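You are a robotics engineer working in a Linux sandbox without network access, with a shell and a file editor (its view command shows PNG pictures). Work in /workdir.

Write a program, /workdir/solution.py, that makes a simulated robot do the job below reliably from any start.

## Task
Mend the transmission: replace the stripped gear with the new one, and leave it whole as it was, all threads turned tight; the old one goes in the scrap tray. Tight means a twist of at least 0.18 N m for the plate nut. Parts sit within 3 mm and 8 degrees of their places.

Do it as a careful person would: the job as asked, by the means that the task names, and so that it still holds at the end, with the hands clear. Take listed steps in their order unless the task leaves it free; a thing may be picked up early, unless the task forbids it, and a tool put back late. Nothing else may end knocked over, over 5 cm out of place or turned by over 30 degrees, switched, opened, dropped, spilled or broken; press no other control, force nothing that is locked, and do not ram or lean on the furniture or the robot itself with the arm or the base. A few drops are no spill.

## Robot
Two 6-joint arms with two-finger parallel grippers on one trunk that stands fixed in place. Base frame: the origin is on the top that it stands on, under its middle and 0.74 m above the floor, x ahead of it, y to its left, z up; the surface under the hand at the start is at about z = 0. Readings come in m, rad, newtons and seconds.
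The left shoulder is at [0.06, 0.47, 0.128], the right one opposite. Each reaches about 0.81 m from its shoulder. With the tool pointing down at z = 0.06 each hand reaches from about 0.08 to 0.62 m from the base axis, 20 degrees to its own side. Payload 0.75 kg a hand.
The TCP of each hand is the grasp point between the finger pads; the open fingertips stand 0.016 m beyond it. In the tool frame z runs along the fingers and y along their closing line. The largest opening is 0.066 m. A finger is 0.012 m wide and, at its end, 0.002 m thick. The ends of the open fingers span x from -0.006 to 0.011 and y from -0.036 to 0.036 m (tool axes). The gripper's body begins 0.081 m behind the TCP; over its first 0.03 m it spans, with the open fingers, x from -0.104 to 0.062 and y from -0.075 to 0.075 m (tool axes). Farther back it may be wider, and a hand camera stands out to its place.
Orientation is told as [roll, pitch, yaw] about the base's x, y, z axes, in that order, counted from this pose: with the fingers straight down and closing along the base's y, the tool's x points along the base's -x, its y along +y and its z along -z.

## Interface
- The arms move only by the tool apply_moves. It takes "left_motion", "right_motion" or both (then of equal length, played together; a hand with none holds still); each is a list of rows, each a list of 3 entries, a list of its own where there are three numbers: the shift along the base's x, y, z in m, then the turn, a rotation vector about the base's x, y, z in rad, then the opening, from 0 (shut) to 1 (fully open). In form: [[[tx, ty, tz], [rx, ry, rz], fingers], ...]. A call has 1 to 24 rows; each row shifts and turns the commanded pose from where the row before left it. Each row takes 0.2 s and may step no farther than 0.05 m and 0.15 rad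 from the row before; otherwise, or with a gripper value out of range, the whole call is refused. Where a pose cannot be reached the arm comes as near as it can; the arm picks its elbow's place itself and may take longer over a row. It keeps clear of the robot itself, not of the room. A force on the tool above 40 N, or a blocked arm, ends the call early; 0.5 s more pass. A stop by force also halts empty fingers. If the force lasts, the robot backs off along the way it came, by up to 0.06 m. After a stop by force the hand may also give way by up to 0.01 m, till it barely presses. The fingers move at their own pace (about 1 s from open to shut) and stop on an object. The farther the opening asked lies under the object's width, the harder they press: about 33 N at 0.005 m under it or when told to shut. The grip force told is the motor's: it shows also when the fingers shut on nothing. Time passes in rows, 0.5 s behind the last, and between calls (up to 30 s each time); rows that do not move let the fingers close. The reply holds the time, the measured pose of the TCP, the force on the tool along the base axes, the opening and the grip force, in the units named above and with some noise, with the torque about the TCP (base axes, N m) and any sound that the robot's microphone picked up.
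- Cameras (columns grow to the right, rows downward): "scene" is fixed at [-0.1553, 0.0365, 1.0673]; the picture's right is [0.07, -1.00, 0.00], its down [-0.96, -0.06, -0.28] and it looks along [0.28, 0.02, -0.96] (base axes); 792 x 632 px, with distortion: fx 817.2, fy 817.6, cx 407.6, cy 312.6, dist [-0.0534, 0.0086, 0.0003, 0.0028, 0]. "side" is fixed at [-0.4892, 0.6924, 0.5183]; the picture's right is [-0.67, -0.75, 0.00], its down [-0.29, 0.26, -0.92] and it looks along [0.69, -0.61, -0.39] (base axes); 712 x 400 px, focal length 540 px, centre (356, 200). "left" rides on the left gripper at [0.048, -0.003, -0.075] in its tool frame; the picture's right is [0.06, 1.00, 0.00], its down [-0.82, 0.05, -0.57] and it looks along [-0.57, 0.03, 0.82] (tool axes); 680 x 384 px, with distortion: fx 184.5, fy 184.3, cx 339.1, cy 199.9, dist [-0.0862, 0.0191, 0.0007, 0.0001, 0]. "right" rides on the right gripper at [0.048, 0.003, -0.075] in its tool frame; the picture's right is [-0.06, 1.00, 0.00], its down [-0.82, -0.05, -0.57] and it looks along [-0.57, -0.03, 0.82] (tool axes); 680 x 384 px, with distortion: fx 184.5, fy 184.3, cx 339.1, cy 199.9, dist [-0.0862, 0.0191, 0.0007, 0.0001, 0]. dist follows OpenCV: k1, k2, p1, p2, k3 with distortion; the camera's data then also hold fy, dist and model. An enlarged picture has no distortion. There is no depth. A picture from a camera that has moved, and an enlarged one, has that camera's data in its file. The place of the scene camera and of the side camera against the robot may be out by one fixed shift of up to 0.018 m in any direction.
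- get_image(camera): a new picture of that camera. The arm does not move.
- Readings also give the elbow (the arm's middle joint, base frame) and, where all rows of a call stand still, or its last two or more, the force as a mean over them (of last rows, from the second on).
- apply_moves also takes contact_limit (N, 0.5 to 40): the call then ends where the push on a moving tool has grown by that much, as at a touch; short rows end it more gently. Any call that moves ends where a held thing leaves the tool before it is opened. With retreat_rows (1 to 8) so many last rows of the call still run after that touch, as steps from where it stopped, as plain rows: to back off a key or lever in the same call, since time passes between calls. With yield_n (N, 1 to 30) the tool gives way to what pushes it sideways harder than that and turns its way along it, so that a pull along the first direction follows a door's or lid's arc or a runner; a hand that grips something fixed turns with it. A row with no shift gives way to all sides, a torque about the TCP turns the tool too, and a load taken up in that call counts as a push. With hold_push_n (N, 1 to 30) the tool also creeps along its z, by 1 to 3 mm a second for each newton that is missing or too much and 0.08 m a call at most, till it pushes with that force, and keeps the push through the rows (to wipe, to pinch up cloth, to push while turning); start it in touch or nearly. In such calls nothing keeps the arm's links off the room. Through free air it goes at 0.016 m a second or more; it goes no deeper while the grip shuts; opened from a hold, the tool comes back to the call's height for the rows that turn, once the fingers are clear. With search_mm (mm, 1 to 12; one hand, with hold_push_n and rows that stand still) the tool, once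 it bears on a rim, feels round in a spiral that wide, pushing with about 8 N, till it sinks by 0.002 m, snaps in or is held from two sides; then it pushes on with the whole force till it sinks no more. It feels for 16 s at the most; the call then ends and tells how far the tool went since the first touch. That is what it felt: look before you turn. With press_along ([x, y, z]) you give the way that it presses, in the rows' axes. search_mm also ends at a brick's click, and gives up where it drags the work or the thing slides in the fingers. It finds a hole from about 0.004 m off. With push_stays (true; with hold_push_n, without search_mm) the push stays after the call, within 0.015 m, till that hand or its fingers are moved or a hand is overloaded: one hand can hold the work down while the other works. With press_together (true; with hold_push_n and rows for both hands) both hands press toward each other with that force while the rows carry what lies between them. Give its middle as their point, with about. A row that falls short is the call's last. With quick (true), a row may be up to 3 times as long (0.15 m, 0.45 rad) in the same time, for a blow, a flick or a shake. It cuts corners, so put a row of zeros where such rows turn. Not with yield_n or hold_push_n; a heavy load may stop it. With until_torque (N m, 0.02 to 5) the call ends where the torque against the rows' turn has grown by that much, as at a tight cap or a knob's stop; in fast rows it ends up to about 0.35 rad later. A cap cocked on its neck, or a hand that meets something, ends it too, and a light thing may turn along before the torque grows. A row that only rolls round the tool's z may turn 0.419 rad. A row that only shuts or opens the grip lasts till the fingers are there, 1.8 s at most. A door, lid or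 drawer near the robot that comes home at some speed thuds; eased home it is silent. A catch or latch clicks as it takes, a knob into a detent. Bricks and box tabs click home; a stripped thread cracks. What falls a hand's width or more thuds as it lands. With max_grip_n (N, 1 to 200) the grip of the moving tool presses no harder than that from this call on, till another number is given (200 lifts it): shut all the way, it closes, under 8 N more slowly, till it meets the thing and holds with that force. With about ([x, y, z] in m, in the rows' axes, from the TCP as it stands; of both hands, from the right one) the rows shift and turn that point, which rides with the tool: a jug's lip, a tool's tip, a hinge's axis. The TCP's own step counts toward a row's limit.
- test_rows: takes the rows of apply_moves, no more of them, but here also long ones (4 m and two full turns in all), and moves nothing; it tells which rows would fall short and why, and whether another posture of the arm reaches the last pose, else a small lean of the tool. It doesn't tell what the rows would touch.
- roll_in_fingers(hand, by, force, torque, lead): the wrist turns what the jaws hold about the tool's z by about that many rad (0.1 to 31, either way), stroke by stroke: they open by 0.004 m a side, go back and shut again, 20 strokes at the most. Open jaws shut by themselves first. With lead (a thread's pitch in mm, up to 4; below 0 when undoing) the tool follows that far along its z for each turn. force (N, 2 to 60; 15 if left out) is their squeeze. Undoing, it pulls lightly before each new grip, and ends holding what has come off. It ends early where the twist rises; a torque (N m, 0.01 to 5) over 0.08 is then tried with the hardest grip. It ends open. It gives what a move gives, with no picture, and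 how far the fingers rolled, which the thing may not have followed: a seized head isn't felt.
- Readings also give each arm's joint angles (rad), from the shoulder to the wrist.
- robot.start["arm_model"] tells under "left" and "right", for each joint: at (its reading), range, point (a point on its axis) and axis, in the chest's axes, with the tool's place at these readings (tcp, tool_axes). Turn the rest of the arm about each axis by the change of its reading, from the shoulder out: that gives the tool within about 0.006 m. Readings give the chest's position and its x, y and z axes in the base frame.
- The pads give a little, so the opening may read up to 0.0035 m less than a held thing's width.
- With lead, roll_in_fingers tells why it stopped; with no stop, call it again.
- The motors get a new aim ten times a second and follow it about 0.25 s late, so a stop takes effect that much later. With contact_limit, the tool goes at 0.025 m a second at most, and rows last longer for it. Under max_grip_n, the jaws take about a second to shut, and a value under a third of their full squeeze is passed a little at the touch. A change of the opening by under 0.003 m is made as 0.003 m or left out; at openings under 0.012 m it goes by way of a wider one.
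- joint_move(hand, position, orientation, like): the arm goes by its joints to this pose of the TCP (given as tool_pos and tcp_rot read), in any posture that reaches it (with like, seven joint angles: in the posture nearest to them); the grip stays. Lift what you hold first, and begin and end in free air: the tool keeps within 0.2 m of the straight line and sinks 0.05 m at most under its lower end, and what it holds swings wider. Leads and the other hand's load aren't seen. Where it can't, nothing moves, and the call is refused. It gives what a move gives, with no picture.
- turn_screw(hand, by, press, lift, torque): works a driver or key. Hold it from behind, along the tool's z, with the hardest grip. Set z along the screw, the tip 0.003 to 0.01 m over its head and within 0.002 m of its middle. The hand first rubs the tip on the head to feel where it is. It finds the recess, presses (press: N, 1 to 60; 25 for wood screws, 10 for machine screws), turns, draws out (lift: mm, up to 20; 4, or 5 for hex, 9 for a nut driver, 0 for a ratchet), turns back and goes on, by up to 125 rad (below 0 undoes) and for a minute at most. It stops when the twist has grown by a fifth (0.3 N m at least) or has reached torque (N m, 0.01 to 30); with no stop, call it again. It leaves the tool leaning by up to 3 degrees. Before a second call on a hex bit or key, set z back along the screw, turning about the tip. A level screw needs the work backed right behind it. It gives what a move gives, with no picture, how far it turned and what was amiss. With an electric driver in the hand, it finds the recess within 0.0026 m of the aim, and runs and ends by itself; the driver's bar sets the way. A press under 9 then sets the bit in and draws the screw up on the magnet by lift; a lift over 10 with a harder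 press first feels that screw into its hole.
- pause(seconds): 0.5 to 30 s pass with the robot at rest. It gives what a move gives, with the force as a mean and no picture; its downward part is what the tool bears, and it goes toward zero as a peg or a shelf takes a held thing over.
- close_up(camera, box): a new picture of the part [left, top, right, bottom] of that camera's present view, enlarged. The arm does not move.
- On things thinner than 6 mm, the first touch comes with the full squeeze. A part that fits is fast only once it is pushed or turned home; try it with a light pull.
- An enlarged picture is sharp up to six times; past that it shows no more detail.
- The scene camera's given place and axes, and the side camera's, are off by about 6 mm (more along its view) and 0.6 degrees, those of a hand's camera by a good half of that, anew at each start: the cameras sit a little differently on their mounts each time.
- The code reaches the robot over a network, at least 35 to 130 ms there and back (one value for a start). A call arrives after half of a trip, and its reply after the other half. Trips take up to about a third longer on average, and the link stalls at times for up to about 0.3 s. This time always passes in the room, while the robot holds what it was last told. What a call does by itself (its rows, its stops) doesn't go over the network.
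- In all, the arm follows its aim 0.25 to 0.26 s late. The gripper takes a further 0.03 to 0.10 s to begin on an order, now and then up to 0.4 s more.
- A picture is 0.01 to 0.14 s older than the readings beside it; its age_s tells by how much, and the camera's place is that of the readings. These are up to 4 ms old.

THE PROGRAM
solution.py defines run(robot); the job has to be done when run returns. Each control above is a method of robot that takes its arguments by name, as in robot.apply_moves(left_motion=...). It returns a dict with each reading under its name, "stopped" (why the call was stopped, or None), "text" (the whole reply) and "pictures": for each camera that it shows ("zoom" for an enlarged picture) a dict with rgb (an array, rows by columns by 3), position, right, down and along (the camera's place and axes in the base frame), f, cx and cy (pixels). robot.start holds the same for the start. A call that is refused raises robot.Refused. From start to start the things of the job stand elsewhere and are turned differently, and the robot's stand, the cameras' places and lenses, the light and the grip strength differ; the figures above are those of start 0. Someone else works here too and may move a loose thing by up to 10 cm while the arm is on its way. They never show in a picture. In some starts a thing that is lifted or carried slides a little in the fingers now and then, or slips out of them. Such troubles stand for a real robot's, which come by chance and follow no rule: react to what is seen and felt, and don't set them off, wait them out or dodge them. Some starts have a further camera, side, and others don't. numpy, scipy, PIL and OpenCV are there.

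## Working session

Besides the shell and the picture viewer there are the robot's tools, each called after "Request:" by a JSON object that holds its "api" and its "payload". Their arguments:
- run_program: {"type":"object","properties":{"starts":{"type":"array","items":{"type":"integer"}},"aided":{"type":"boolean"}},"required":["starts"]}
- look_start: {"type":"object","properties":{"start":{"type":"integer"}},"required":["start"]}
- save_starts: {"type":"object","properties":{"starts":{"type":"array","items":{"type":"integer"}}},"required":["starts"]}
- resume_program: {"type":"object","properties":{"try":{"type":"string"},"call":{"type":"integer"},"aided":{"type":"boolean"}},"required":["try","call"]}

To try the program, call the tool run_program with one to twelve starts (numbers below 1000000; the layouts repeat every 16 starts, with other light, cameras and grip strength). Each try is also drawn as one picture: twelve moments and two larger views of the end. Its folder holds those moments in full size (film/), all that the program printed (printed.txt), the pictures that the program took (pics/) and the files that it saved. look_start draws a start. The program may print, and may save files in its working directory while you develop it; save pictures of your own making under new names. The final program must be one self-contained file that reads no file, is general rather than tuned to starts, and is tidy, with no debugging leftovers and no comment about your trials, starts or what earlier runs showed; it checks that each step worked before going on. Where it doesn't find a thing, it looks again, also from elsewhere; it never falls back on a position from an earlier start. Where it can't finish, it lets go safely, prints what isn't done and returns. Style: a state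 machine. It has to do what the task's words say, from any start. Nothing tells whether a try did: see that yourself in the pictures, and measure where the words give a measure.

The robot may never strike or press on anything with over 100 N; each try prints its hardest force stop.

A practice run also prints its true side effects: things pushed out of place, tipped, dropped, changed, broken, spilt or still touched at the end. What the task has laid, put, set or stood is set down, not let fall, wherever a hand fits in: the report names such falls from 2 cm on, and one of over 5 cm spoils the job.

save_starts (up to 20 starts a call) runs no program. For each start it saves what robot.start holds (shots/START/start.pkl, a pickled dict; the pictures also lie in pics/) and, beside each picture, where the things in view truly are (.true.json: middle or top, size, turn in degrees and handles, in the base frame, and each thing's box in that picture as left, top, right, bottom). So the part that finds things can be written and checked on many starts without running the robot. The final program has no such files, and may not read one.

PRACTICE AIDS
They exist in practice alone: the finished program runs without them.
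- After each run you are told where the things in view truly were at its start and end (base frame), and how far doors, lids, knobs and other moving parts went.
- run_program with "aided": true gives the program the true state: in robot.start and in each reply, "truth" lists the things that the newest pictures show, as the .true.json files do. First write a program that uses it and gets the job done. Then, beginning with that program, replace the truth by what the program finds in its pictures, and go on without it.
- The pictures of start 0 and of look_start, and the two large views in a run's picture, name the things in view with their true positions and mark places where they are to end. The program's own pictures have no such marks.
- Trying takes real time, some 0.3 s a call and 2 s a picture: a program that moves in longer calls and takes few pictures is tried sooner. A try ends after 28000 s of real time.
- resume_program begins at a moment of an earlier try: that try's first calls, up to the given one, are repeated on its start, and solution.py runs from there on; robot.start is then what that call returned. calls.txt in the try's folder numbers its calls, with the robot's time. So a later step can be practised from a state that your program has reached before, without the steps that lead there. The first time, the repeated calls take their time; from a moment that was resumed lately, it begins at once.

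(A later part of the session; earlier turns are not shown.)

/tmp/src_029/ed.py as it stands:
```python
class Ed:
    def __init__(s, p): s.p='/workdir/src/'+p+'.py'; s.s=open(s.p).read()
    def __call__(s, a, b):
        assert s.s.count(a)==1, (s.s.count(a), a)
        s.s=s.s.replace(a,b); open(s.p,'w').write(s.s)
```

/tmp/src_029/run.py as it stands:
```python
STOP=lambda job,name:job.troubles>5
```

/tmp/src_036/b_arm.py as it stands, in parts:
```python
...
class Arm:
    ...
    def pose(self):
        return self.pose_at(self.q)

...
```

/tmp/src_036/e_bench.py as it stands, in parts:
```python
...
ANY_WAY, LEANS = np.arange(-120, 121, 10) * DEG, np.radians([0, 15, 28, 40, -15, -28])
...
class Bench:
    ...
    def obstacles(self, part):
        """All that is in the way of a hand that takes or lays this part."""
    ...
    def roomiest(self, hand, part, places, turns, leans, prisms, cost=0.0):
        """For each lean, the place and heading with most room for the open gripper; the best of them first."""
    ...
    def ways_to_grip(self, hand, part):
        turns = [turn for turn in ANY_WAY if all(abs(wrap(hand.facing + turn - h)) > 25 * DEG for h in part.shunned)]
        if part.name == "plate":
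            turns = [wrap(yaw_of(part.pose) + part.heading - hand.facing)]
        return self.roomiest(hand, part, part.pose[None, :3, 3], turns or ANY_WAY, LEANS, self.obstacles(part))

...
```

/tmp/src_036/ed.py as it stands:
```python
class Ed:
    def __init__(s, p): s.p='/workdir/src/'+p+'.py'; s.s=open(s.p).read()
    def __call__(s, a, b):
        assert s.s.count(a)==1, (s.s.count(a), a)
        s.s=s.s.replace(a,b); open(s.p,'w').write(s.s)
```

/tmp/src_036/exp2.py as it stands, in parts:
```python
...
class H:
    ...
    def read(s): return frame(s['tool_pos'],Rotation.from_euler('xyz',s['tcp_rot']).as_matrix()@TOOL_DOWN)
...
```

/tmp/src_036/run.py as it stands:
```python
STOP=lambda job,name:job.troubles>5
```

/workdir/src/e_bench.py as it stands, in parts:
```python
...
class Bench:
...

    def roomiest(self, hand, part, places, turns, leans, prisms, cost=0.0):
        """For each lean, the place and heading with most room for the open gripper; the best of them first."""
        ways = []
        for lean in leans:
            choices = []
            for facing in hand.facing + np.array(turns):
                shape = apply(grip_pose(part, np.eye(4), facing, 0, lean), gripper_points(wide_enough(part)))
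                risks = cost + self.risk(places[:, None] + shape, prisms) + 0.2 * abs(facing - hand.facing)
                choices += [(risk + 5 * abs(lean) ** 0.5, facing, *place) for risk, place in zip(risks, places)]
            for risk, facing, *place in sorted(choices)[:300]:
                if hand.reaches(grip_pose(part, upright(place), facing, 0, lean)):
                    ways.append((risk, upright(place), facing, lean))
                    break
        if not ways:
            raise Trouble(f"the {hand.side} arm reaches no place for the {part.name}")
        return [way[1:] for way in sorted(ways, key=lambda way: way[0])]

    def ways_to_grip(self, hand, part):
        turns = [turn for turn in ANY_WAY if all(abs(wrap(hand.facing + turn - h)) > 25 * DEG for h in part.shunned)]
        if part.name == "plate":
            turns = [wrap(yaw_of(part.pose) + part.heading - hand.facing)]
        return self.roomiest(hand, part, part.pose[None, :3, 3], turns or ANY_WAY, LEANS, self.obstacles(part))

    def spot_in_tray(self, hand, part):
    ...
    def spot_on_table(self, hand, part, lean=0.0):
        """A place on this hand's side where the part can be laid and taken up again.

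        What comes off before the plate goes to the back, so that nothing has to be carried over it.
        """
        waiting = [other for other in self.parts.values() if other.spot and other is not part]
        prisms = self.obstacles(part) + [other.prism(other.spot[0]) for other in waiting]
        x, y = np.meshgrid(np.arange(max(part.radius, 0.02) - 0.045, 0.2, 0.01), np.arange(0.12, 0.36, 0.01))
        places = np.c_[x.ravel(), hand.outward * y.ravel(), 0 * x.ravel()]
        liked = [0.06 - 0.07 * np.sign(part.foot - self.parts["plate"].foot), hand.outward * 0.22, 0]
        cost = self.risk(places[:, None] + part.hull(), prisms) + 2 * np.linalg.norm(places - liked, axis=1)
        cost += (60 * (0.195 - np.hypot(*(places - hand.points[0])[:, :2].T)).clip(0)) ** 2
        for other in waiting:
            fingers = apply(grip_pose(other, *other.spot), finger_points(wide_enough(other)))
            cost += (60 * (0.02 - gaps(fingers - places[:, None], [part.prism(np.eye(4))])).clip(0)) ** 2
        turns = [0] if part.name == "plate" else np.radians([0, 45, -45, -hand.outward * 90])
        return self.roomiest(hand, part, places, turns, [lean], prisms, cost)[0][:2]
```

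Request:
{"api": "run_program", "payload": {"starts": [175,176,177,178,179,180,181,182,183,184,185,186]}}

```text
start 175: the program ran to its end; ended at 1091 s after 804 calls; force stops 0; side effects: none; picture: runs/037_start175/film.png
truly, at the start (base frame, m): lower sleeve middle [0.14, 0.036, 0.077], turned -90.0 degrees; new gear middle [0.027, 0.19, 0.006], turned -70.0 degrees; brass pinion middle [0.14, 0.074, 0.094], turned -90.0 degrees; output gear middle [0.14, 0.036, 0.09], turned -90.0 degrees; gear spacer middle [0.14, 0.036, 0.102], turned -90.0 degrees; bearing plate middle [0.14, 0.06, 0.112], turned -90.0 degrees; output pulley middle [0.14, 0.036, 0.126], turned -90.0 degrees; plate nut middle [0.14, 0.146, 0.127], turned -90.0 degrees; plate nut middle [0.14, -0.026, 0.127], turned -90.0 degrees; shaft keeper middle [0.14, 0.036, 0.144], turned -90.0 degrees; stripped gear middle [0.14, 0.074, 0.076], turned -90.0 degrees; scrap tray top [0.225, -0.22, 0.004], turned -90.0 degrees; leaflet middle [0.301, 0.257, 0.133], turned -90.0 degrees; scrap tray middle [0.225, -0.22, 0.013], turned -90.0 degrees; cordless driver middle [0.533, 0.187, 0.028], turned 90.0 degrees; pine blank middle [0.4, -0.24, 0.01], turned 91.0 degrees
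truly, at the end (base frame, m): lower sleeve middle [0.14, 0.036, 0.077], turned -90.0 degrees; new gear middle [0.14, 0.074, 0.076], turned -30.0 degrees; brass pinion middle [0.14, 0.074, 0.094], turned -90.0 degrees; output gear middle [0.14, 0.036, 0.09], turned -90.0 degrees; gear spacer middle [0.14, 0.036, 0.102], turned -90.0 degrees; bearing plate middle [0.139, 0.06, 0.112], turned -90.0 degrees; output pulley middle [0.14, 0.036, 0.126], turned -150.0 degrees; plate nut middle [0.14, 0.146, 0.127], turned 153.0 degrees; plate nut middle [0.14, -0.026, 0.127], turned 22.0 degrees; shaft keeper middle [0.14, 0.036, 0.144], turned 0.0 degrees; stripped gear middle [0.224, -0.21, 0.01], turned 119.0 degrees; scrap tray top [0.225, -0.22, 0.004], turned -90.0 degrees; leaflet middle [0.301, 0.257, 0.133], turned -90.0 degrees; scrap tray middle [0.225, -0.22, 0.013], turned -90.0 degrees; pine blank middle [0.4, -0.35, 0.01], turned 83.0 degrees; pine blank middle [0.4, -0.24, 0.01], turned 91.0 degrees
truly, parts that move: wood screw turns from 0 (shut) to 3240 (open) degrees: 0 at the start, 0 to 0 on the way, 0 at the end
The transmission is mended and the stripped gear lies in the scrap tray.

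start 176: the program ran to its end; ended at 1053 s after 793 calls; force stops 0; side effects: none; picture: runs/037_start176/film.png
truly, at the start (base frame, m): lower sleeve middle [0.14, 0.036, 0.077], turned -90.0 degrees; new gear middle [-0.012, 0.256, 0.006], turned -105.0 degrees; brass pinion middle [0.14, 0.074, 0.094], turned -90.0 degrees; output gear middle [0.14, 0.036, 0.09], turned -90.0 degrees; gear spacer middle [0.14, 0.036, 0.102], turned -90.0 degrees; bearing plate middle [0.14, 0.06, 0.112], turned -90.0 degrees; output pulley middle [0.14, 0.036, 0.126], turned -90.0 degrees; plate nut middle [0.14, 0.146, 0.127], turned -90.0 degrees; plate nut middle [0.14, -0.026, 0.127], turned -90.0 degrees; shaft keeper middle [0.14, 0.036, 0.144], turned -90.0 degrees; stripped gear middle [0.14, 0.074, 0.076], turned -90.0 degrees; scrap tray top [0.225, -0.22, 0.004], turned -90.0 degrees; leaflet middle [0.307, 0.302, 0.133], turned -91.0 degrees; scrap tray middle [0.225, -0.22, 0.013], turned -90.0 degrees; pine blank middle [0.4, -0.24, 0.01], turned 91.0 degrees; cordless driver middle [0.533, 0.188, 0.028], turned 90.0 degrees
truly, at the end (base frame, m): lower sleeve middle [0.14, 0.036, 0.077], turned -90.0 degrees; new gear middle [0.14, 0.074, 0.076], turned -90.0 degrees; brass pinion middle [0.14, 0.074, 0.094], turned -90.0 degrees; output gear middle [0.14, 0.036, 0.09], turned -90.0 degrees; gear spacer middle [0.14, 0.036, 0.102], turned -89.0 degrees; bearing plate middle [0.14, 0.061, 0.112], turned -90.0 degrees; output pulley middle [0.14, 0.035, 0.126], turned -150.0 degrees; plate nut middle [0.14, 0.146, 0.127], turned 154.0 degrees; plate nut middle [0.14, -0.026, 0.127], turned 9.0 degrees; shaft keeper middle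 [0.14, 0.036, 0.144], turned -116.0 degrees; stripped gear middle [0.223, -0.218, 0.01], turned 106.0 degrees; scrap tray top [0.226, -0.219, 0.004], turned -90.0 degrees; leaflet middle [0.307, 0.302, 0.133], turned -91.0 degrees; scrap tray middle [0.226, -0.219, 0.013], turned -90.0 degrees; pine blank middle [0.4, -0.35, 0.01], turned 83.0 degrees; pine blank middle [0.4, -0.24, 0.01], turned 91.0 degrees
truly, parts that move: wood screw turns from 0 (shut) to 3240 (open) degrees: 0 at the start, 0 to 0 on the way, 0 at the end; cordless driver trigger slides from 0 (shut) to 7 (open) mm: -0 at the start, -0 to -0 on the way, -0 at the end
park: the right arm was stopped: stopped in row 3 (right hand): the held thing left the tool; the commanded pose is now the measured one
The transmission is mended and the stripped gear lies in the scrap tray.

start 177: the program ran to its end; ended at 1143 s after 844 calls; force stops 0; side effects: none; picture: runs/037_start177/film.png
truly, at the start (base frame, m): lower sleeve middle [0.14, 0.036, 0.077], turned -90.0 degrees; new gear middle [0.131, 0.242, 0.006], turned -10.0 degrees; brass pinion middle [0.14, 0.074, 0.094], turned -90.0 degrees; output gear middle [0.14, 0.036, 0.09], turned -90.0 degrees; bearing plate middle [0.14, 0.06, 0.112], turned -90.0 degrees; output pulley middle [0.14, 0.036, 0.126], turned -90.0 degrees; plate nut middle [0.14, 0.146, 0.127], turned -90.0 degrees; plate nut middle [0.14, -0.026, 0.127], turned -90.0 degrees; shaft keeper middle [0.14, 0.036, 0.144], turned -90.0 degrees; stripped gear middle [0.14, 0.074, 0.076], turned -90.0 degrees; scrap tray top [0.225, -0.22, 0.004], turned -90.0 degrees; leaflet middle [0.292, 0.328, 0.133], turned -90.0 degrees; scrap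 tray middle [0.225, -0.22, 0.013], turned -90.0 degrees; pine blank middle [0.4, -0.24, 0.01], turned 91.0 degrees; driver chuck middle [0.45, 0.281, 0.028], turned to 0.0 degrees (shut 0.0, open 360.0); cordless driver middle [0.533, 0.188, 0.028], turned 90.0 degrees
truly, at the end (base frame, m): lower sleeve middle [0.14, 0.036, 0.077], turned -90.0 degrees; new gear middle [0.14, 0.074, 0.076], turned 90.0 degrees; brass pinion middle [0.14, 0.074, 0.094], turned -90.0 degrees; output gear middle [0.14, 0.036, 0.09], turned -90.0 degrees; bearing plate middle [0.14, 0.061, 0.112], turned -90.0 degrees; output pulley middle [0.14, 0.036, 0.126], turned -150.0 degrees; plate nut middle [0.14, 0.146, 0.127], turned 156.0 degrees; plate nut middle [0.14, -0.026, 0.127], turned 17.0 degrees; shaft keeper middle [0.14, 0.036, 0.144], turned -90.0 degrees; stripped gear middle [0.224, -0.211, 0.01], turned 109.0 degrees; scrap tray top [0.225, -0.22, 0.004], turned -90.0 degrees; leaflet middle [0.292, 0.328, 0.133], turned -90.0 degrees; scrap tray middle [0.225, -0.22, 0.013], turned -90.0 degrees; pine blank middle [0.4, -0.35, 0.01], turned 83.0 degrees; pine blank middle [0.4, -0.24, 0.01], turned 91.0 degrees; driver chuck middle [0.45, 0.281, 0.028], turned to 0.0 degrees (shut 0.0, open 360.0)
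truly, parts that move: driver chuck turns from 0 (shut) to 360 (open) degrees: 0 at the start, 0 to 0 on the way, 0 at the end; cordless driver trigger slides from 0 (shut) to 7 (open) mm: -0 at the start, -0 to -0 on the way, -0 at the end
The transmission is mended and the stripped gear lies in the scrap tray.

start 178: the program ran to its end; ended at 1074 s after 800 calls; force stops 0; side effects: none; picture: runs/037_start178/film.png
truly, at the start (base frame, m): lower sleeve middle [0.14, 0.036, 0.077], turned -90.0 degrees; new gear middle [0.023, 0.311, 0.006], turned -24.0 degrees; brass pinion middle [0.14, 0.074, 0.094], turned -90.0 degrees; output gear middle [0.14, 0.036, 0.09], turned -90.0 degrees; gear spacer middle [0.14, 0.036, 0.102], turned -90.0 degrees; bearing plate middle [0.14, 0.06, 0.112], turned -90.0 degrees; output pulley middle [0.14, 0.036, 0.126], turned -90.0 degrees; plate nut middle [0.14, 0.146, 0.127], turned -90.0 degrees; plate nut middle [0.14, -0.026, 0.127], turned -90.0 degrees; shaft keeper middle [0.14, 0.036, 0.144], turned -90.0 degrees; stripped gear middle [0.14, 0.074, 0.076], turned -90.0 degrees; scrap tray top [0.225, -0.22, 0.004], turned -90.0 degrees; leaflet middle [0.284, 0.321, 0.133], turned -91.0 degrees; scrap tray middle [0.225, -0.22, 0.013], turned -90.0 degrees; driver chuck middle [0.45, 0.281, 0.028], turned to 0.0 degrees (shut 0.0, open 360.0); cordless driver trigger middle [0.496, 0.187, 0.028], slid to -0.0 (shut 0.0, open 0.007)
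truly, at the end (base frame, m): lower sleeve middle [0.14, 0.036, 0.077], turned -90.0 degrees; new gear middle [0.14, 0.074, 0.076], turned -30.0 degrees; brass pinion middle [0.14, 0.073, 0.094], turned -90.0 degrees; output gear middle [0.14, 0.036, 0.09], turned -90.0 degrees; gear spacer middle [0.14, 0.036, 0.102], turned -91.0 degrees; bearing plate middle [0.14, 0.06, 0.112], turned -90.0 degrees; output pulley middle [0.14, 0.036, 0.126], turned -90.0 degrees; plate nut middle [0.14, 0.146, 0.127], turned 155.0 degrees; plate nut middle [0.14, -0.026, 0.127], turned 71.0 degrees; shaft keeper middle [0.14, 0.036, 0.144], turned 0.0 degrees; stripped gear middle [0.224, -0.22, 0.01], turned 111.0 degrees; scrap tray top [0.225, -0.219, 0.004], turned -90.0 degrees; leaflet middle [0.284, 0.321, 0.133], turned -91.0 degrees; scrap tray middle [0.225, -0.219, 0.013], turned -90.0 degrees; pine blank middle [0.4, -0.35, 0.01], turned 83.0 degrees; pine blank middle [0.4, -0.24, 0.01], turned 91.0 degrees
truly, parts that move: driver chuck turns from 0 (shut) to 360 (open) degrees: 0 at the start, 0 to 0 on the way, 0 at the end; cordless driver trigger slides from 0 (shut) to 7 (open) mm: -0 at the start, -0 to -0 on the way, -0 at the end; wood screw turns from 0 (shut) to 3240 (open) degrees: 0 at the start, 0 to 0 on the way, 0 at the end
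The transmission is mended and the stripped gear lies in the scrap tray.

start 179: the program ran to its end; ended at 1091 s after 822 calls; force stops 0; side effects: none; picture: runs/037_start179/film.png
truly, at the start (base frame, m): lower sleeve middle [0.14, 0.036, 0.077], turned -90.0 degrees; new gear middle [0.077, 0.296, 0.006], turned 34.0 degrees; brass pinion middle [0.14, 0.074, 0.094], turned -90.0 degrees; output gear middle [0.14, 0.036, 0.09], turned -90.0 degrees; bearing plate middle [0.14, 0.06, 0.112], turned -90.0 degrees; output pulley middle [0.14, 0.036, 0.126], turned -90.0 degrees; plate nut middle [0.14, 0.146, 0.127], turned -90.0 degrees; plate nut middle [0.14, -0.026, 0.127], turned -90.0 degrees; shaft keeper middle [0.14, 0.036, 0.144], turned -90.0 degrees; stripped gear middle [0.14, 0.074, 0.076], turned -90.0 degrees; scrap tray top [0.225, -0.22, 0.004], turned -90.0 degrees; leaflet middle [0.29, 0.317, 0.133], turned -87.0 degrees; pine blank middle [0.4, -0.35, 0.01], turned 83.0 degrees; driver chuck middle [0.45, 0.281, 0.028], turned to 0.0 degrees (shut 0.0, open 360.0); pine blank middle [0.4, -0.24, 0.01], turned 91.0 degrees; cordless driver middle [0.533, 0.187, 0.028], turned 90.0 degrees
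truly, at the end (base frame, m): lower sleeve middle [0.14, 0.036, 0.077], turned -90.0 degrees; new gear middle [0.14, 0.073, 0.076], turned 30.0 degrees; brass pinion middle [0.14, 0.074, 0.094], turned -90.0 degrees; output gear middle [0.14, 0.036, 0.09], turned -90.0 degrees; bearing plate middle [0.14, 0.061, 0.112], turned -90.0 degrees; output pulley middle [0.14, 0.036, 0.126], turned -149.0 degrees; plate nut middle [0.14, 0.146, 0.127], turned 153.0 degrees; plate nut middle [0.14, -0.026, 0.127], turned 9.0 degrees; shaft keeper middle [0.14, 0.036, 0.144], turned -1.0 degrees; stripped gear middle [0.228, -0.213, 0.01], turned 115.0 degrees; scrap tray top [0.225, -0.219, 0.004], turned -90.0 degrees; leaflet middle [0.29, 0.317, 0.133], turned -87.0 degrees; scrap tray middle [0.225, -0.219, 0.013], turned -90.0 degrees; pine blank middle [0.4, -0.35, 0.01], turned 83.0 degrees; pine blank middle [0.4, -0.24, 0.01], turned 91.0 degrees; driver chuck middle [0.45, 0.281, 0.028], turned to 0.0 degrees (shut 0.0, open 360.0)
truly, parts that move: driver chuck turns from 0 (shut) to 360 (open) degrees: 0 at the start, 0 to 0 on the way, 0 at the end; wood screw turns from 0 (shut) to 3240 (open) degrees: 0 at the start, 0 to 0 on the way, 0 at the end; cordless driver trigger slides from 0 (shut) to 7 (open) mm: -0 at the start, -0 to -0 on the way, -0 at the end
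pick_up: the left nut is not where it lay
The transmission is mended and the stripped gear lies in the scrap tray.

start 180: the program ran to its end; ended at 1135 s after 893 calls; force stops 0; side effects: none; picture: runs/037_start180/film.png
truly, at the start (base frame, m): new gear middle [0.075, 0.309, 0.006], turned 80.0 degrees; brass pinion middle [0.14, 0.074, 0.094], turned -90.0 degrees; output gear middle [0.14, 0.036, 0.09], turned -90.0 degrees; bearing plate middle [0.14, 0.06, 0.112], turned -90.0 degrees; output pulley middle [0.14, 0.036, 0.126], turned -90.0 degrees; plate nut middle [0.14, 0.146, 0.127], turned -90.0 degrees; plate nut middle [0.14, -0.026, 0.127], turned -90.0 degrees; shaft keeper middle [0.14, 0.036, 0.144], turned -90.0 degrees; stripped gear middle [0.14, 0.074, 0.076], turned -90.0 degrees; scrap tray top [0.225, -0.22, 0.004], turned -90.0 degrees; leaflet middle [0.298, 0.283, 0.133], turned -88.0 degrees; scrap tray middle [0.225, -0.22, 0.013], turned -90.0 degrees; pine blank middle [0.4, -0.24, 0.01], turned 91.0 degrees; cordless driver middle [0.533, 0.187, 0.028], turned 90.0 degrees; wood screw middle [0.57, -0.09, 0.076], turned to 0.0 degrees (shut 0.0, open 3240.0); pine blank middle [0.4, -0.35, 0.01], turned 83.0 degrees
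truly, at the end (base frame, m): new gear middle [0.14, 0.073, 0.076], turned 90.0 degrees; brass pinion middle [0.14, 0.074, 0.094], turned -90.0 degrees; output gear middle [0.14, 0.036, 0.09], turned -90.0 degrees; bearing plate middle [0.14, 0.06, 0.112], turned -90.0 degrees; output pulley middle [0.14, 0.035, 0.126], turned -150.0 degrees; plate nut middle [0.14, 0.146, 0.127], turned 154.0 degrees; plate nut middle [0.14, -0.026, 0.127], turned 20.0 degrees; shaft keeper middle [0.14, 0.036, 0.144], turned 1.0 degrees; stripped gear middle [0.227, -0.222, 0.01], turned 118.0 degrees; scrap tray top [0.225, -0.22, 0.004], turned -90.0 degrees; leaflet middle [0.298, 0.283, 0.133], turned -88.0 degrees; scrap tray middle [0.225, -0.22, 0.013], turned -90.0 degrees; pine blank middle [0.4, -0.35, 0.01], turned 83.0 degrees; pine blank middle [0.4, -0.24, 0.01], turned 91.0 degrees; parts bin middle [0.207, -0.675, 0.045], turned 145.0 degrees
truly, parts that move: wood screw turns from 0 (shut) to 3240 (open) degrees: 0 at the start, 0 to 0 on the way, 0 at the end; cordless driver trigger slides from 0 (shut) to 7 (open) mm: -0 at the start, -0 to -0 on the way, -0 at the end
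lift_off: the right arm was stopped: stopped in row 3 (right hand): the held thing left the tool; the commanded pose is now the measured one
lift_off: the right arm was stopped: stopped in row 3 (right hand): the held thing left the tool; the commanded pose is now the measured one
lift_off: the right arm was stopped: stopped in row 2 (right hand): the held thing left the tool; the commanded pose is now the measured one
lift_off: the right arm was stopped: stopped in row 3 (right hand): the held thing left the tool; the commanded pose is now the measured one
fit: the left arm was stopped: stopped in row 4 (left hand): the held thing left the tool; the commanded pose is now the measured one
The transmission is mended and the stripped gear lies in the scrap tray.

start 181: the program ran to its end; ended at 1053 s after 801 calls; force stops 0; side effects: none; picture: runs/037_start181/film.png
truly, at the start (base frame, m): new gear middle [0.008, 0.297, 0.006], turned -91.0 degrees; brass pinion middle [0.14, 0.074, 0.094], turned -90.0 degrees; output gear middle [0.14, 0.036, 0.09], turned -90.0 degrees; bearing plate middle [0.14, 0.06, 0.112], turned -90.0 degrees; output pulley middle [0.14, 0.036, 0.126], turned -90.0 degrees; plate nut middle [0.14, 0.146, 0.127], turned -90.0 degrees; plate nut middle [0.14, -0.026, 0.127], turned -90.0 degrees; shaft keeper middle [0.14, 0.036, 0.144], turned -90.0 degrees; stripped gear middle [0.14, 0.074, 0.076], turned -90.0 degrees; scrap tray top [0.225, -0.22, 0.004], turned -90.0 degrees; scrap tray middle [0.225, -0.22, 0.013], turned -90.0 degrees; leaflet middle [0.299, 0.317, 0.133], turned -89.0 degrees; pine blank middle [0.4, -0.24, 0.01], turned 91.0 degrees; cordless driver trigger middle [0.496,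 0.187, 0.028], slid to -0.0 (shut 0.0, open 0.007); cordless driver middle [0.533, 0.188, 0.028], turned 90.0 degrees; pine blank middle [0.4, -0.35, 0.01], turned 83.0 degrees
truly, at the end (base frame, m): new gear middle [0.14, 0.074, 0.076], turned -90.0 degrees; brass pinion middle [0.14, 0.074, 0.094], turned -90.0 degrees; output gear middle [0.14, 0.036, 0.09], turned -90.0 degrees; bearing plate middle [0.14, 0.061, 0.112], turned -90.0 degrees; output pulley middle [0.14, 0.036, 0.126], turned -151.0 degrees; plate nut middle [0.14, 0.146, 0.127], turned 155.0 degrees; plate nut middle [0.14, -0.026, 0.127], turned 14.0 degrees; shaft keeper middle [0.14, 0.036, 0.144], turned -90.0 degrees; stripped gear middle [0.228, -0.214, 0.01], turned 118.0 degrees; scrap tray top [0.225, -0.219, 0.004], turned -90.0 degrees; leaflet middle [0.299, 0.317, 0.133], turned -89.0 degrees; scrap tray middle [0.225, -0.219, 0.013], turned -90.0 degrees; pine blank middle [0.4, -0.35, 0.01], turned 83.0 degrees; pine blank middle [0.4, -0.24, 0.01], turned 91.0 degrees; parts bin middle [0.207, -0.675, 0.045], turned 145.0 degrees
truly, parts that move: cordless driver trigger slides from 0 (shut) to 7 (open) mm: -0 at the start, -0 to -0 on the way, -0 at the end
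pick_up: the spacer is not where it lay
The transmission is mended and the stripped gear lies in the scrap tray.

start 182: the program ran to its end; ended at 1072 s after 791 calls; force stops 0; side effects: none; picture: runs/037_start182/film.png
truly, at the start (base frame, m): lower sleeve middle [0.14, 0.036, 0.077], turned -90.0 degrees; new gear middle [0.053, 0.194, 0.006], turned 144.0 degrees; brass pinion middle [0.14, 0.074, 0.094], turned -90.0 degrees; output gear middle [0.14, 0.036, 0.09], turned -90.0 degrees; bearing plate middle [0.14, 0.06, 0.112], turned -90.0 degrees; output pulley middle [0.14, 0.036, 0.126], turned -90.0 degrees; plate nut middle [0.14, 0.146, 0.127], turned -90.0 degrees; plate nut middle [0.14, -0.026, 0.127], turned -90.0 degrees; shaft keeper middle [0.14, 0.036, 0.144], turned -90.0 degrees; stripped gear middle [0.14, 0.074, 0.076], turned -90.0 degrees; scrap tray top [0.225, -0.22, 0.004], turned -90.0 degrees; leaflet middle [0.304, 0.298, 0.133], turned -90.0 degrees; scrap tray middle [0.225, -0.22, 0.013], turned -90.0 degrees; pine blank middle [0.4, -0.24, 0.01], turned 91.0 degrees; cordless driver middle [0.533, 0.188, 0.028], turned 90.0 degrees; wood screw middle [0.57, -0.09, 0.076], turned to 0.0 degrees (shut 0.0, open 3240.0)
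truly, at the end (base frame, m): lower sleeve middle [0.14, 0.036, 0.077], turned -90.0 degrees; new gear middle [0.14, 0.074, 0.076], turned -150.0 degrees; brass pinion middle [0.14, 0.073, 0.094], turned -90.0 degrees; output gear middle [0.14, 0.036, 0.09], turned -90.0 degrees; bearing plate middle [0.14, 0.06, 0.112], turned -90.0 degrees; output pulley middle [0.14, 0.036, 0.126], turned -90.0 degrees; plate nut middle [0.14, 0.146, 0.127], turned 146.0 degrees; plate nut middle [0.14, -0.026, 0.127], turned 38.0 degrees; shaft keeper middle [0.14, 0.036, 0.144], turned -78.0 degrees; stripped gear middle [0.227, -0.211, 0.01], turned 109.0 degrees; scrap tray top [0.225, -0.219, 0.004], turned -90.0 degrees; leaflet middle [0.304, 0.298, 0.133], turned -90.0 degrees; scrap tray middle [0.225, -0.219, 0.013], turned -90.0 degrees; pine blank middle [0.4, -0.35, 0.01], turned 83.0 degrees; pine blank middle [0.4, -0.24, 0.01], turned 91.0 degrees; wood block middle [0.177, -0.666, 0.023], turned -125.0 degrees
truly, parts that move: wood screw turns from 0 (shut) to 3240 (open) degrees: 0 at the start, 0 to 0 on the way, 0 at the end; wood screw turns from 0 (shut) to 3240 (open) degrees: 0 at the start, 0 to 0 on the way, 0 at the end; wood screw turns from 0 (shut) to 3240 (open) degrees: 0 at the start, 0 to 0 on the way, 0 at the end; cordless driver trigger slides from 0 (shut) to 7 (open) mm: -0 at the start, -0 to -0 on the way, -0 at the end
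The transmission is mended and the stripped gear lies in the scrap tray.

start 183: the program ran to its end; ended at 1075 s after 803 calls; force stops 0; side effects: none; picture: runs/037_start183/film.png
truly, at the start (base frame, m): new gear middle [0.113, 0.305, 0.006], turned -131.0 degrees; brass pinion middle [0.14, 0.074, 0.094], turned -90.0 degrees; output gear middle [0.14, 0.036, 0.09], turned -90.0 degrees; bearing plate middle [0.14, 0.06, 0.112], turned -90.0 degrees; output pulley middle [0.14, 0.036, 0.126], turned -90.0 degrees; plate nut middle [0.14, 0.146, 0.127], turned -90.0 degrees; plate nut middle [0.14, -0.026, 0.127], turned -90.0 degrees; shaft keeper middle [0.14, 0.036, 0.144], turned -90.0 degrees; stripped gear middle [0.14, 0.074, 0.076], turned -90.0 degrees; scrap tray top [0.225, -0.22, 0.004], turned -90.0 degrees; scrap tray middle [0.225, -0.22, 0.013], turned -90.0 degrees; leaflet middle [0.306, 0.349, 0.133], turned -90.0 degrees; pine blank middle [0.4, -0.24, 0.01], turned 91.0 degrees; cordless driver trigger middle [0.496, 0.187, 0.028], slid to -0.0 (shut 0.0, open 0.007); driver chuck middle [0.45, 0.281, 0.028], turned to 0.0 degrees (shut 0.0, open 360.0); cordless driver middle [0.533, 0.188, 0.028], turned 90.0 degrees
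truly, at the end (base frame, m): new gear middle [0.14, 0.074, 0.076], turned -150.0 degrees; brass pinion middle [0.14, 0.074, 0.094], turned -90.0 degrees; output gear middle [0.14, 0.036, 0.09], turned -90.0 degrees; bearing plate middle [0.141, 0.061, 0.112], turned -90.0 degrees; output pulley middle [0.14, 0.035, 0.126], turned -150.0 degrees; plate nut middle [0.14, 0.146, 0.127], turned 153.0 degrees; plate nut middle [0.14, -0.026, 0.127], turned 13.0 degrees; shaft keeper middle [0.14, 0.036, 0.144], turned -90.0 degrees; stripped gear middle [0.223, -0.21, 0.01], turned 109.0 degrees; scrap tray top [0.226, -0.218, 0.004], turned -90.0 degrees; leaflet middle [0.306, 0.349, 0.133], turned -90.0 degrees; scrap tray middle [0.226, -0.218, 0.013], turned -90.0 degrees; pine blank middle [0.4, -0.35, 0.01], turned 83.0 degrees; pine blank middle [0.4, -0.24, 0.01], turned 91.0 degrees; driver chuck middle [0.45, 0.281, 0.028], turned to 0.0 degrees (shut 0.0, open 360.0); wood block middle [0.177, -0.666, 0.023], turned -125.0 degrees
truly, parts that move: cordless driver trigger slides from 0 (shut) to 7 (open) mm: -0 at the start, -0 to -0 on the way, -0 at the end; driver chuck turns from 0 (shut) to 360 (open) degrees: 0 at the start, 0 to 0 on the way, 0 at the end
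The transmission is mended and the stripped gear lies in the scrap tray.

start 184: the program ran to its end; ended at 1142 s after 826 calls; force stops 0; side effects: none; picture: runs/037_start184/film.png
truly, at the start (base frame, m): lower sleeve middle [0.14, 0.036, 0.077], turned -90.0 degrees; new gear middle [0.067, 0.325, 0.006], turned 55.0 degrees; brass pinion middle [0.14, 0.074, 0.094], turned -90.0 degrees; output gear middle [0.14, 0.036, 0.09], turned -90.0 degrees; gear spacer middle [0.14, 0.036, 0.102], turned -90.0 degrees; bearing plate middle [0.14, 0.06, 0.112], turned -90.0 degrees; output pulley middle [0.14, 0.036, 0.126], turned -90.0 degrees; plate nut middle [0.14, 0.146, 0.127], turned -90.0 degrees; plate nut middle [0.14, -0.026, 0.127], turned -90.0 degrees; shaft keeper middle [0.14, 0.036, 0.144], turned -90.0 degrees; stripped gear middle [0.14, 0.074, 0.076], turned -90.0 degrees; scrap tray top [0.225, -0.22, 0.004], turned -90.0 degrees; leaflet middle [0.291, 0.326, 0.133], turned -89.0 degrees; scrap tray middle [0.225, -0.22, 0.013], turned -90.0 degrees; pine blank middle [0.4, -0.24, 0.01], turned 91.0 degrees; cordless driver middle [0.533, 0.188, 0.028], turned 90.0 degrees
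truly, at the end (base frame, m): lower sleeve middle [0.14, 0.036, 0.077], turned -90.0 degrees; new gear middle [0.14, 0.074, 0.076], turned 30.0 degrees; brass pinion middle [0.14, 0.074, 0.094], turned -90.0 degrees; output gear middle [0.14, 0.036, 0.09], turned -90.0 degrees; gear spacer middle [0.14, 0.036, 0.102], turned -90.0 degrees; bearing plate middle [0.14, 0.061, 0.112], turned -90.0 degrees; output pulley middle [0.14, 0.036, 0.126], turned -151.0 degrees; plate nut middle [0.14, 0.146, 0.127], turned 157.0 degrees; plate nut middle [0.14, -0.026, 0.127], turned 17.0 degrees; shaft keeper middle [0.14, 0.036, 0.144], turned -89.0 degrees; stripped gear middle [0.227, -0.213, 0.01], turned 117.0 degrees; scrap tray top [0.225, -0.219, 0.004], turned -90.0 degrees; leaflet middle [0.291, 0.326, 0.133], turned -89.0 degrees; scrap tray middle [0.225, -0.219, 0.013], turned -90.0 degrees; pine blank middle [0.4, -0.35, 0.01], turned 83.0 degrees; pine blank middle [0.4, -0.24, 0.01], turned 91.0 degrees
truly, parts that move: wood screw turns from 0 (shut) to 3240 (open) degrees: 0 at the start, 0 to 0 on the way, 0 at the end; driver chuck turns from 0 (shut) to 360 (open) degrees: 0 at the start, 0 to 0 on the way, 0 at the end; cordless driver trigger slides from 0 (shut) to 7 (open) mm: -0 at the start, -0 to -0 on the way, -0 at the end
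pick_up: the new gear is not where it lay
The transmission is mended and the stripped gear lies in the scrap tray.

start 185: the program ran to its end; ended at 1087 s after 774 calls; force stops 0; side effects: none; picture: runs/037_start185/film.png
truly, at the start (base frame, m): new gear middle [0.009, 0.259, 0.006], turned 140.0 degrees; output gear middle [0.14, 0.036, 0.09], turned -90.0 degrees; bearing plate middle [0.14, 0.06, 0.112], turned -90.0 degrees; output pulley middle [0.14, 0.036, 0.126], turned -90.0 degrees; plate nut middle [0.14, 0.146, 0.127], turned -90.0 degrees; plate nut middle [0.14, -0.026, 0.127], turned -90.0 degrees; shaft keeper middle [0.14, 0.036, 0.144], turned -90.0 degrees; stripped gear middle [0.14, 0.074, 0.076], turned -90.0 degrees; scrap tray top [0.225, -0.22, 0.004], turned -90.0 degrees; scrap tray middle [0.225, -0.22, 0.013], turned -90.0 degrees; leaflet middle [0.293, 0.345, 0.133], turned -89.0 degrees; pine blank middle [0.4, -0.24, 0.01], turned 91.0 degrees; cordless driver trigger middle [0.496, 0.187, 0.028], slid to -0.0 (shut 0.0, open 0.007); cordless driver middle [0.533, 0.188, 0.028], turned 90.0 degrees; driver chuck middle [0.45, 0.281, 0.028], turned to 0.0 degrees (shut 0.0, open 360.0); wood screw middle [0.57, -0.09, 0.076], turned to 0.0 degrees (shut 0.0, open 3240.0)
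truly, at the end (base frame, m): new gear middle [0.14, 0.074, 0.076], turned 150.0 degrees; output gear middle [0.14, 0.036, 0.09], turned -90.0 degrees; bearing plate middle [0.139, 0.059, 0.112], turned -90.0 degrees; output pulley middle [0.14, 0.035, 0.126], turned -151.0 degrees; plate nut middle [0.14, 0.146, 0.127], turned 156.0 degrees; plate nut middle [0.14, -0.026, 0.127], turned 22.0 degrees; shaft keeper middle [0.14, 0.036, 0.144], turned -90.0 degrees; stripped gear middle [0.226, -0.21, 0.01], turned 110.0 degrees; scrap tray top [0.226, -0.218, 0.004], turned -90.0 degrees; leaflet middle [0.293, 0.345, 0.133], turned -89.0 degrees; scrap tray middle [0.226, -0.218, 0.013], turned -90.0 degrees; pine blank middle [0.4, -0.35, 0.01], turned 83.0 degrees; pine blank middle [0.4, -0.24, 0.01], turned 91.0 degrees; wood block middle [0.177, -0.666, 0.023], turned -125.0 degrees; parts bin middle [0.207, -0.675, 0.045], turned 145.0 degrees
truly, parts that move: cordless driver trigger slides from 0 (shut) to 7 (open) mm: -0 at the start, -0 to -0 on the way, -0 at the end; driver chuck turns from 0 (shut) to 360 (open) degrees: 0 at the start, 0 to 0 on the way, 0 at the end; wood screw turns from 0 (shut) to 3240 (open) degrees: 0 at the start, 0 to 0 on the way, 0 at the end; wood screw turns from 0 (shut) to 3240 (open) degrees: 0 at the start, 0 to 0 on the way, 0 at the end; wood screw turns from 0 (shut) to 3240 (open) degrees: 0 at the start, 0 to 0 on the way, 0 at the end
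The transmission is mended and the stripped gear lies in the scrap tray.

start 186: the program ran to its end; ended at 1077 s after 794 calls; force stops 0; side effects: none; picture: runs/037_start186/film.png
truly, at the start (base frame, m): lower sleeve middle [0.14, 0.036, 0.077], turned -90.0 degrees; new gear middle [-0.006, 0.241, 0.006], turned 58.0 degrees; brass pinion middle [0.14, 0.074, 0.094], turned -90.0 degrees; output gear middle [0.14, 0.036, 0.09], turned -90.0 degrees; gear spacer middle [0.14, 0.036, 0.102], turned -90.0 degrees; bearing plate middle [0.14, 0.06, 0.112], turned -90.0 degrees; output pulley middle [0.14, 0.036, 0.126], turned -90.0 degrees; plate nut middle [0.14, 0.146, 0.127], turned -90.0 degrees; plate nut middle [0.14, -0.026, 0.127], turned -90.0 degrees; shaft keeper middle [0.14, 0.036, 0.144], turned -90.0 degrees; stripped gear middle [0.14, 0.074, 0.076], turned -90.0 degrees; scrap tray top [0.225, -0.22, 0.004], turned -90.0 degrees; leaflet middle [0.29, 0.339, 0.133], turned -86.0 degrees; pine blank middle [0.4, -0.35, 0.01], turned 83.0 degrees; driver chuck middle [0.45, 0.281, 0.028], turned to 0.0 degrees (shut 0.0, open 360.0); cordless driver middle [0.533, 0.187, 0.028], turned 90.0 degrees
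truly, at the end (base frame, m): lower sleeve middle [0.14, 0.036, 0.077], turned -90.0 degrees; new gear middle [0.14, 0.073, 0.076], turned 30.0 degrees; brass pinion middle [0.14, 0.073, 0.094], turned -90.0 degrees; output gear middle [0.14, 0.036, 0.09], turned -90.0 degrees; gear spacer middle [0.14, 0.035, 0.102], turned -90.0 degrees; bearing plate middle [0.14, 0.06, 0.112], turned -90.0 degrees; output pulley middle [0.14, 0.035, 0.126], turned -151.0 degrees; plate nut middle [0.14, 0.146, 0.127], turned 144.0 degrees; plate nut middle [0.14, -0.026, 0.127], turned 17.0 degrees; shaft keeper middle [0.14, 0.036, 0.144], turned -90.0 degrees; stripped gear middle [0.226, -0.211, 0.01], turned 107.0 degrees; scrap tray top [0.226, -0.219, 0.004], turned -90.0 degrees; leaflet middle [0.29, 0.339, 0.133], turned -86.0 degrees; scrap tray middle [0.226, -0.219, 0.013], turned -90.0 degrees; pine blank middle [0.4, -0.35, 0.01], turned 83.0 degrees; pine blank middle [0.4, -0.24, 0.01], turned 91.0 degrees
truly, parts that move: driver chuck turns from 0 (shut) to 360 (open) degrees: 0 at the start, 0 to 0 on the way, 0 at the end; cordless driver trigger slides from 0 (shut) to 7 (open) mm: -0 at the start, -0 to -0 on the way, -0 at the end
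The transmission is mended and the stripped gear lies in the scrap tray.
```

```bash
cd /workdir && cp solution.py /tmp/solution_037.py && ls runs/037_start180 && grep -n -i "left the tool" runs/037_start180/calls.txt | cut -c1-250; sed -n '165,215p' runs/037_start180/calls.txt | cut -c1-170
```

```text
calls.txt
film
film.png
pics
printed.txt
solution.py
165 253.2 s apply_moves
166 254.8 s apply_moves
167 257.3 s apply_moves
168 258.3 s apply_moves
169 259.8 s apply_moves
170 263.0 s apply_moves
171 263.7 s apply_moves
172 265.3 s apply_moves
173 267.8 s apply_moves
174 268.8 s apply_moves
175 269.8 s apply_moves
176 269.8 s close_up
177 270.8 s apply_moves
178 273.5 s apply_moves
179 275.7 s apply_moves
180 275.7 s test_rows
181 276.7 s apply_moves
182 276.7 s close_up
183 277.9 s apply_moves
184 278.7 s apply_moves
185 280.0 s apply_moves
186 281.0 s apply_moves
187 282.5 s apply_moves
188 284.1 s apply_moves
189 284.1 s close_up
190 285.9 s apply_moves
191 287.8 s apply_moves
192 289.9 s apply_moves
193 290.0 s close_up
194 291.2 s apply_moves
195 291.2 s close_up
196 292.4 s apply_moves
197 293.1 s apply_moves
198 293.9 s apply_moves
199 294.6 s apply_moves
200 296.4 s apply_moves
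201 297.5 s apply_moves
202 298.7 s apply_moves
203 298.7 s close_up
204 299.5 s apply_moves
205 302.5 s apply_moves
206 302.5 s test_rows
207 303.5 s apply_moves
208 303.5 s close_up
209 304.7 s apply_moves
210 305.4 s apply_moves
211 306.6 s apply_moves
212 307.5 s apply_moves
213 309.1 s apply_moves
214 310.6 s apply_moves
215 310.7 s close_up
```

View /workdir/runs/037_start180/film.png

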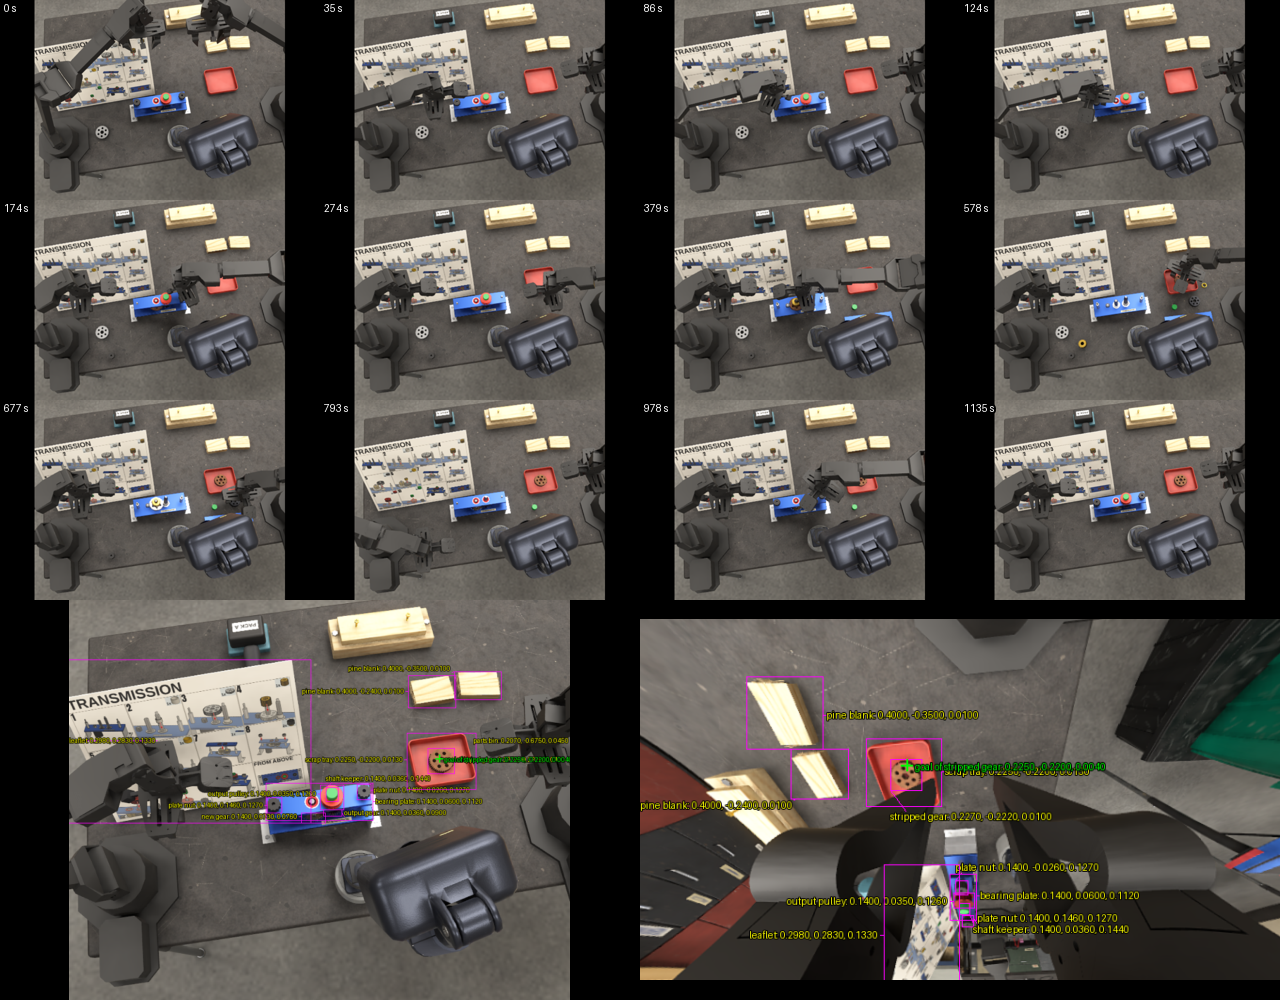

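```bash
cd /workdir && cat > /tmp/e.py <<'EOF'
exec(open('/workdir/src/ed.py').read())
rep=Ed('e_bench')
rep('''    def roomiest(self, hand, part, places, turns, leans, prisms, cost=0.0):''','''    def roomiest(self, hand, part, places, turns, leans, prisms, cost=0.0, liked=None):''')
rep('''                choices += [(risk + 5 * abs(lean) ** 0.5, facing, *place) for risk, place in zip(risks, places)]
''','''                risks += 5 * abs(lean) ** 0.5 - (facing == liked)
                choices += [(risk, facing, *place) for risk, place in zip(risks, places)]
''')
rep('''    def ways_to_grip(self, hand, part):
''','''    def ways_to_grip(self, hand, part):
        """A part is best taken as it was laid down, so that it goes back the same way round."""
''')
rep('''        return self.roomiest(hand, part, part.pose[None, :3, 3], turns or ANY_WAY, LEANS, self.obstacles(part))
''','''        return self.roomiest(hand, part, part.pose[None, :3, 3], turns or ANY_WAY, LEANS, self.obstacles(part),
                             liked=part.spot and part.spot[1])
''')
rep('''np.radians([0, 45, -45, -hand.outward * 90])''','''np.array([0, 40, -40, -hand.outward * 90]) * DEG''')
EOF
python3 /tmp/e.py && ./mk.sh src/run.py && python3 - <<'EOF'
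import numpy as np
DEG=np.pi/180
A=np.arange(-120,121,10)*DEG
for f in (90*DEG,-90*DEG):
    print([bool(((f+A)==x).any()) for x in f+np.array([0,40,-40,90,-90])*DEG])
EOF
cat src/spots.py | head -30
```

```text
1842 solution.py
[True, True, True, True, True]
[True, True, True, True, True]
import os,sys,types; os.chdir('/tmp/w')
exec(open('/workdir/solution.py').read())
robot=types.SimpleNamespace(start={},_n=0)
for runname in sys.argv[1:]:
    pics,states=pickle.load(open('/workdir/runs/%s/states.pkl'%runname,'rb'))
    S=[S for S in map(pickle.loads,states) if S['state']=='choose'][0]; S['pics']=pics
    job=restore(robot,S); b=job.bench
    for p in b.parts.values(): p.spot=None
    t=time.time()
    for part in sorted(b.fitted, key=lambda part: -part.radius - part.half[1]):
        if part.name!='old gear': part.spot=b.spot_on_table(job.hands[part.side],part)
    print(runname,' '.join('%s(%d,%d,%d)'%(p.name[:2]+p.name[-1],*mm(p.spot[0])[:2],p.spot[1]/DEG) for p in b.parts.values() if p.spot),'%.0fs'%(time.time()-t))
```

```bash
cd /workdir && cat > /tmp/e.py <<'EOF'
exec(open('/workdir/src/ed.py').read())
rep=Ed('e_bench')
rep('liked=None):','liked=np.nan):')
rep('(facing == liked)','np.isclose(facing, liked)')
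rep('liked=part.spot and part.spot[1])','liked=part.spot[1] if part.spot else np.nan)')
rep('np.array([0, 40, -40, -hand.outward * 90]) * DEG','np.radians([0, 40, -40, -hand.outward * 90])')
EOF
python3 /tmp/e.py && ./mk.sh src/run.py && python3 src/spots.py 036_start162 036_start166 036_start167 036_start172; cp solution.py /tmp/new.py; cat /tmp/src_036/[a-f]_*.py /tmp/src_036/dev.py /tmp/src_036/run.py > solution.py;  python3 src/spots.py 036_start162 036_start166 036_start167 036_start172; cp /tmp/new.py solution.py
```

```text
1842 solution.py
036_start162 let(-5,220,-90) rit(115,-270,130) ker(115,-180,180) puy(-23,-190,90) ple(55,-220,90) spr(185,-320,90) our(-20,-260,50) pin(135,290,-90) 3s
036_start166 let(-15,240,-90) rit(5,-160,180) ker(125,-270,180) puy(-23,-300,90) ple(65,-220,90) spr(125,-190,180) our(-20,-230,90) pin(135,290,-90) 3s
036_start167 let(-5,190,-90) rit(-25,-200,90) ker(125,-280,90) puy(-23,-260,50) ple(55,-220,90) spr(195,-320,90) our(129,-190,180) pin(15,240,-90) 3s
036_start172 let(-25,280,-90) rit(-25,-200,90) ker(135,-280,90) puy(-23,-260,50) ple(55,-220,90) spr(195,-310,90) our(149,-220,90) pin(15,230,-90) 3s
036_start162 let(-5,220,-90) rit(115,-270,135) ker(115,-180,180) puy(-23,-190,90) ple(55,-220,90) spr(185,-320,90) our(-20,-260,45) pin(135,290,-90) 3s
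036_start166 let(-15,240,-90) rit(5,-160,180) ker(125,-270,180) puy(-23,-300,90) ple(65,-220,90) spr(125,-190,180) our(-20,-230,90) pin(135,290,-90) 3s
036_start167 let(-5,190,-90) rit(-25,-200,90) ker(125,-280,90) puy(-23,-260,45) ple(55,-220,90) spr(195,-320,90) our(129,-190,180) pin(15,240,-90) 3s
036_start172 let(-25,280,-90) rit(-25,-200,90) ker(135,-280,90) puy(-23,-260,45) ple(55,-220,90) spr(195,-310,90) our(149,-220,90) pin(15,230,-90) 3s
```

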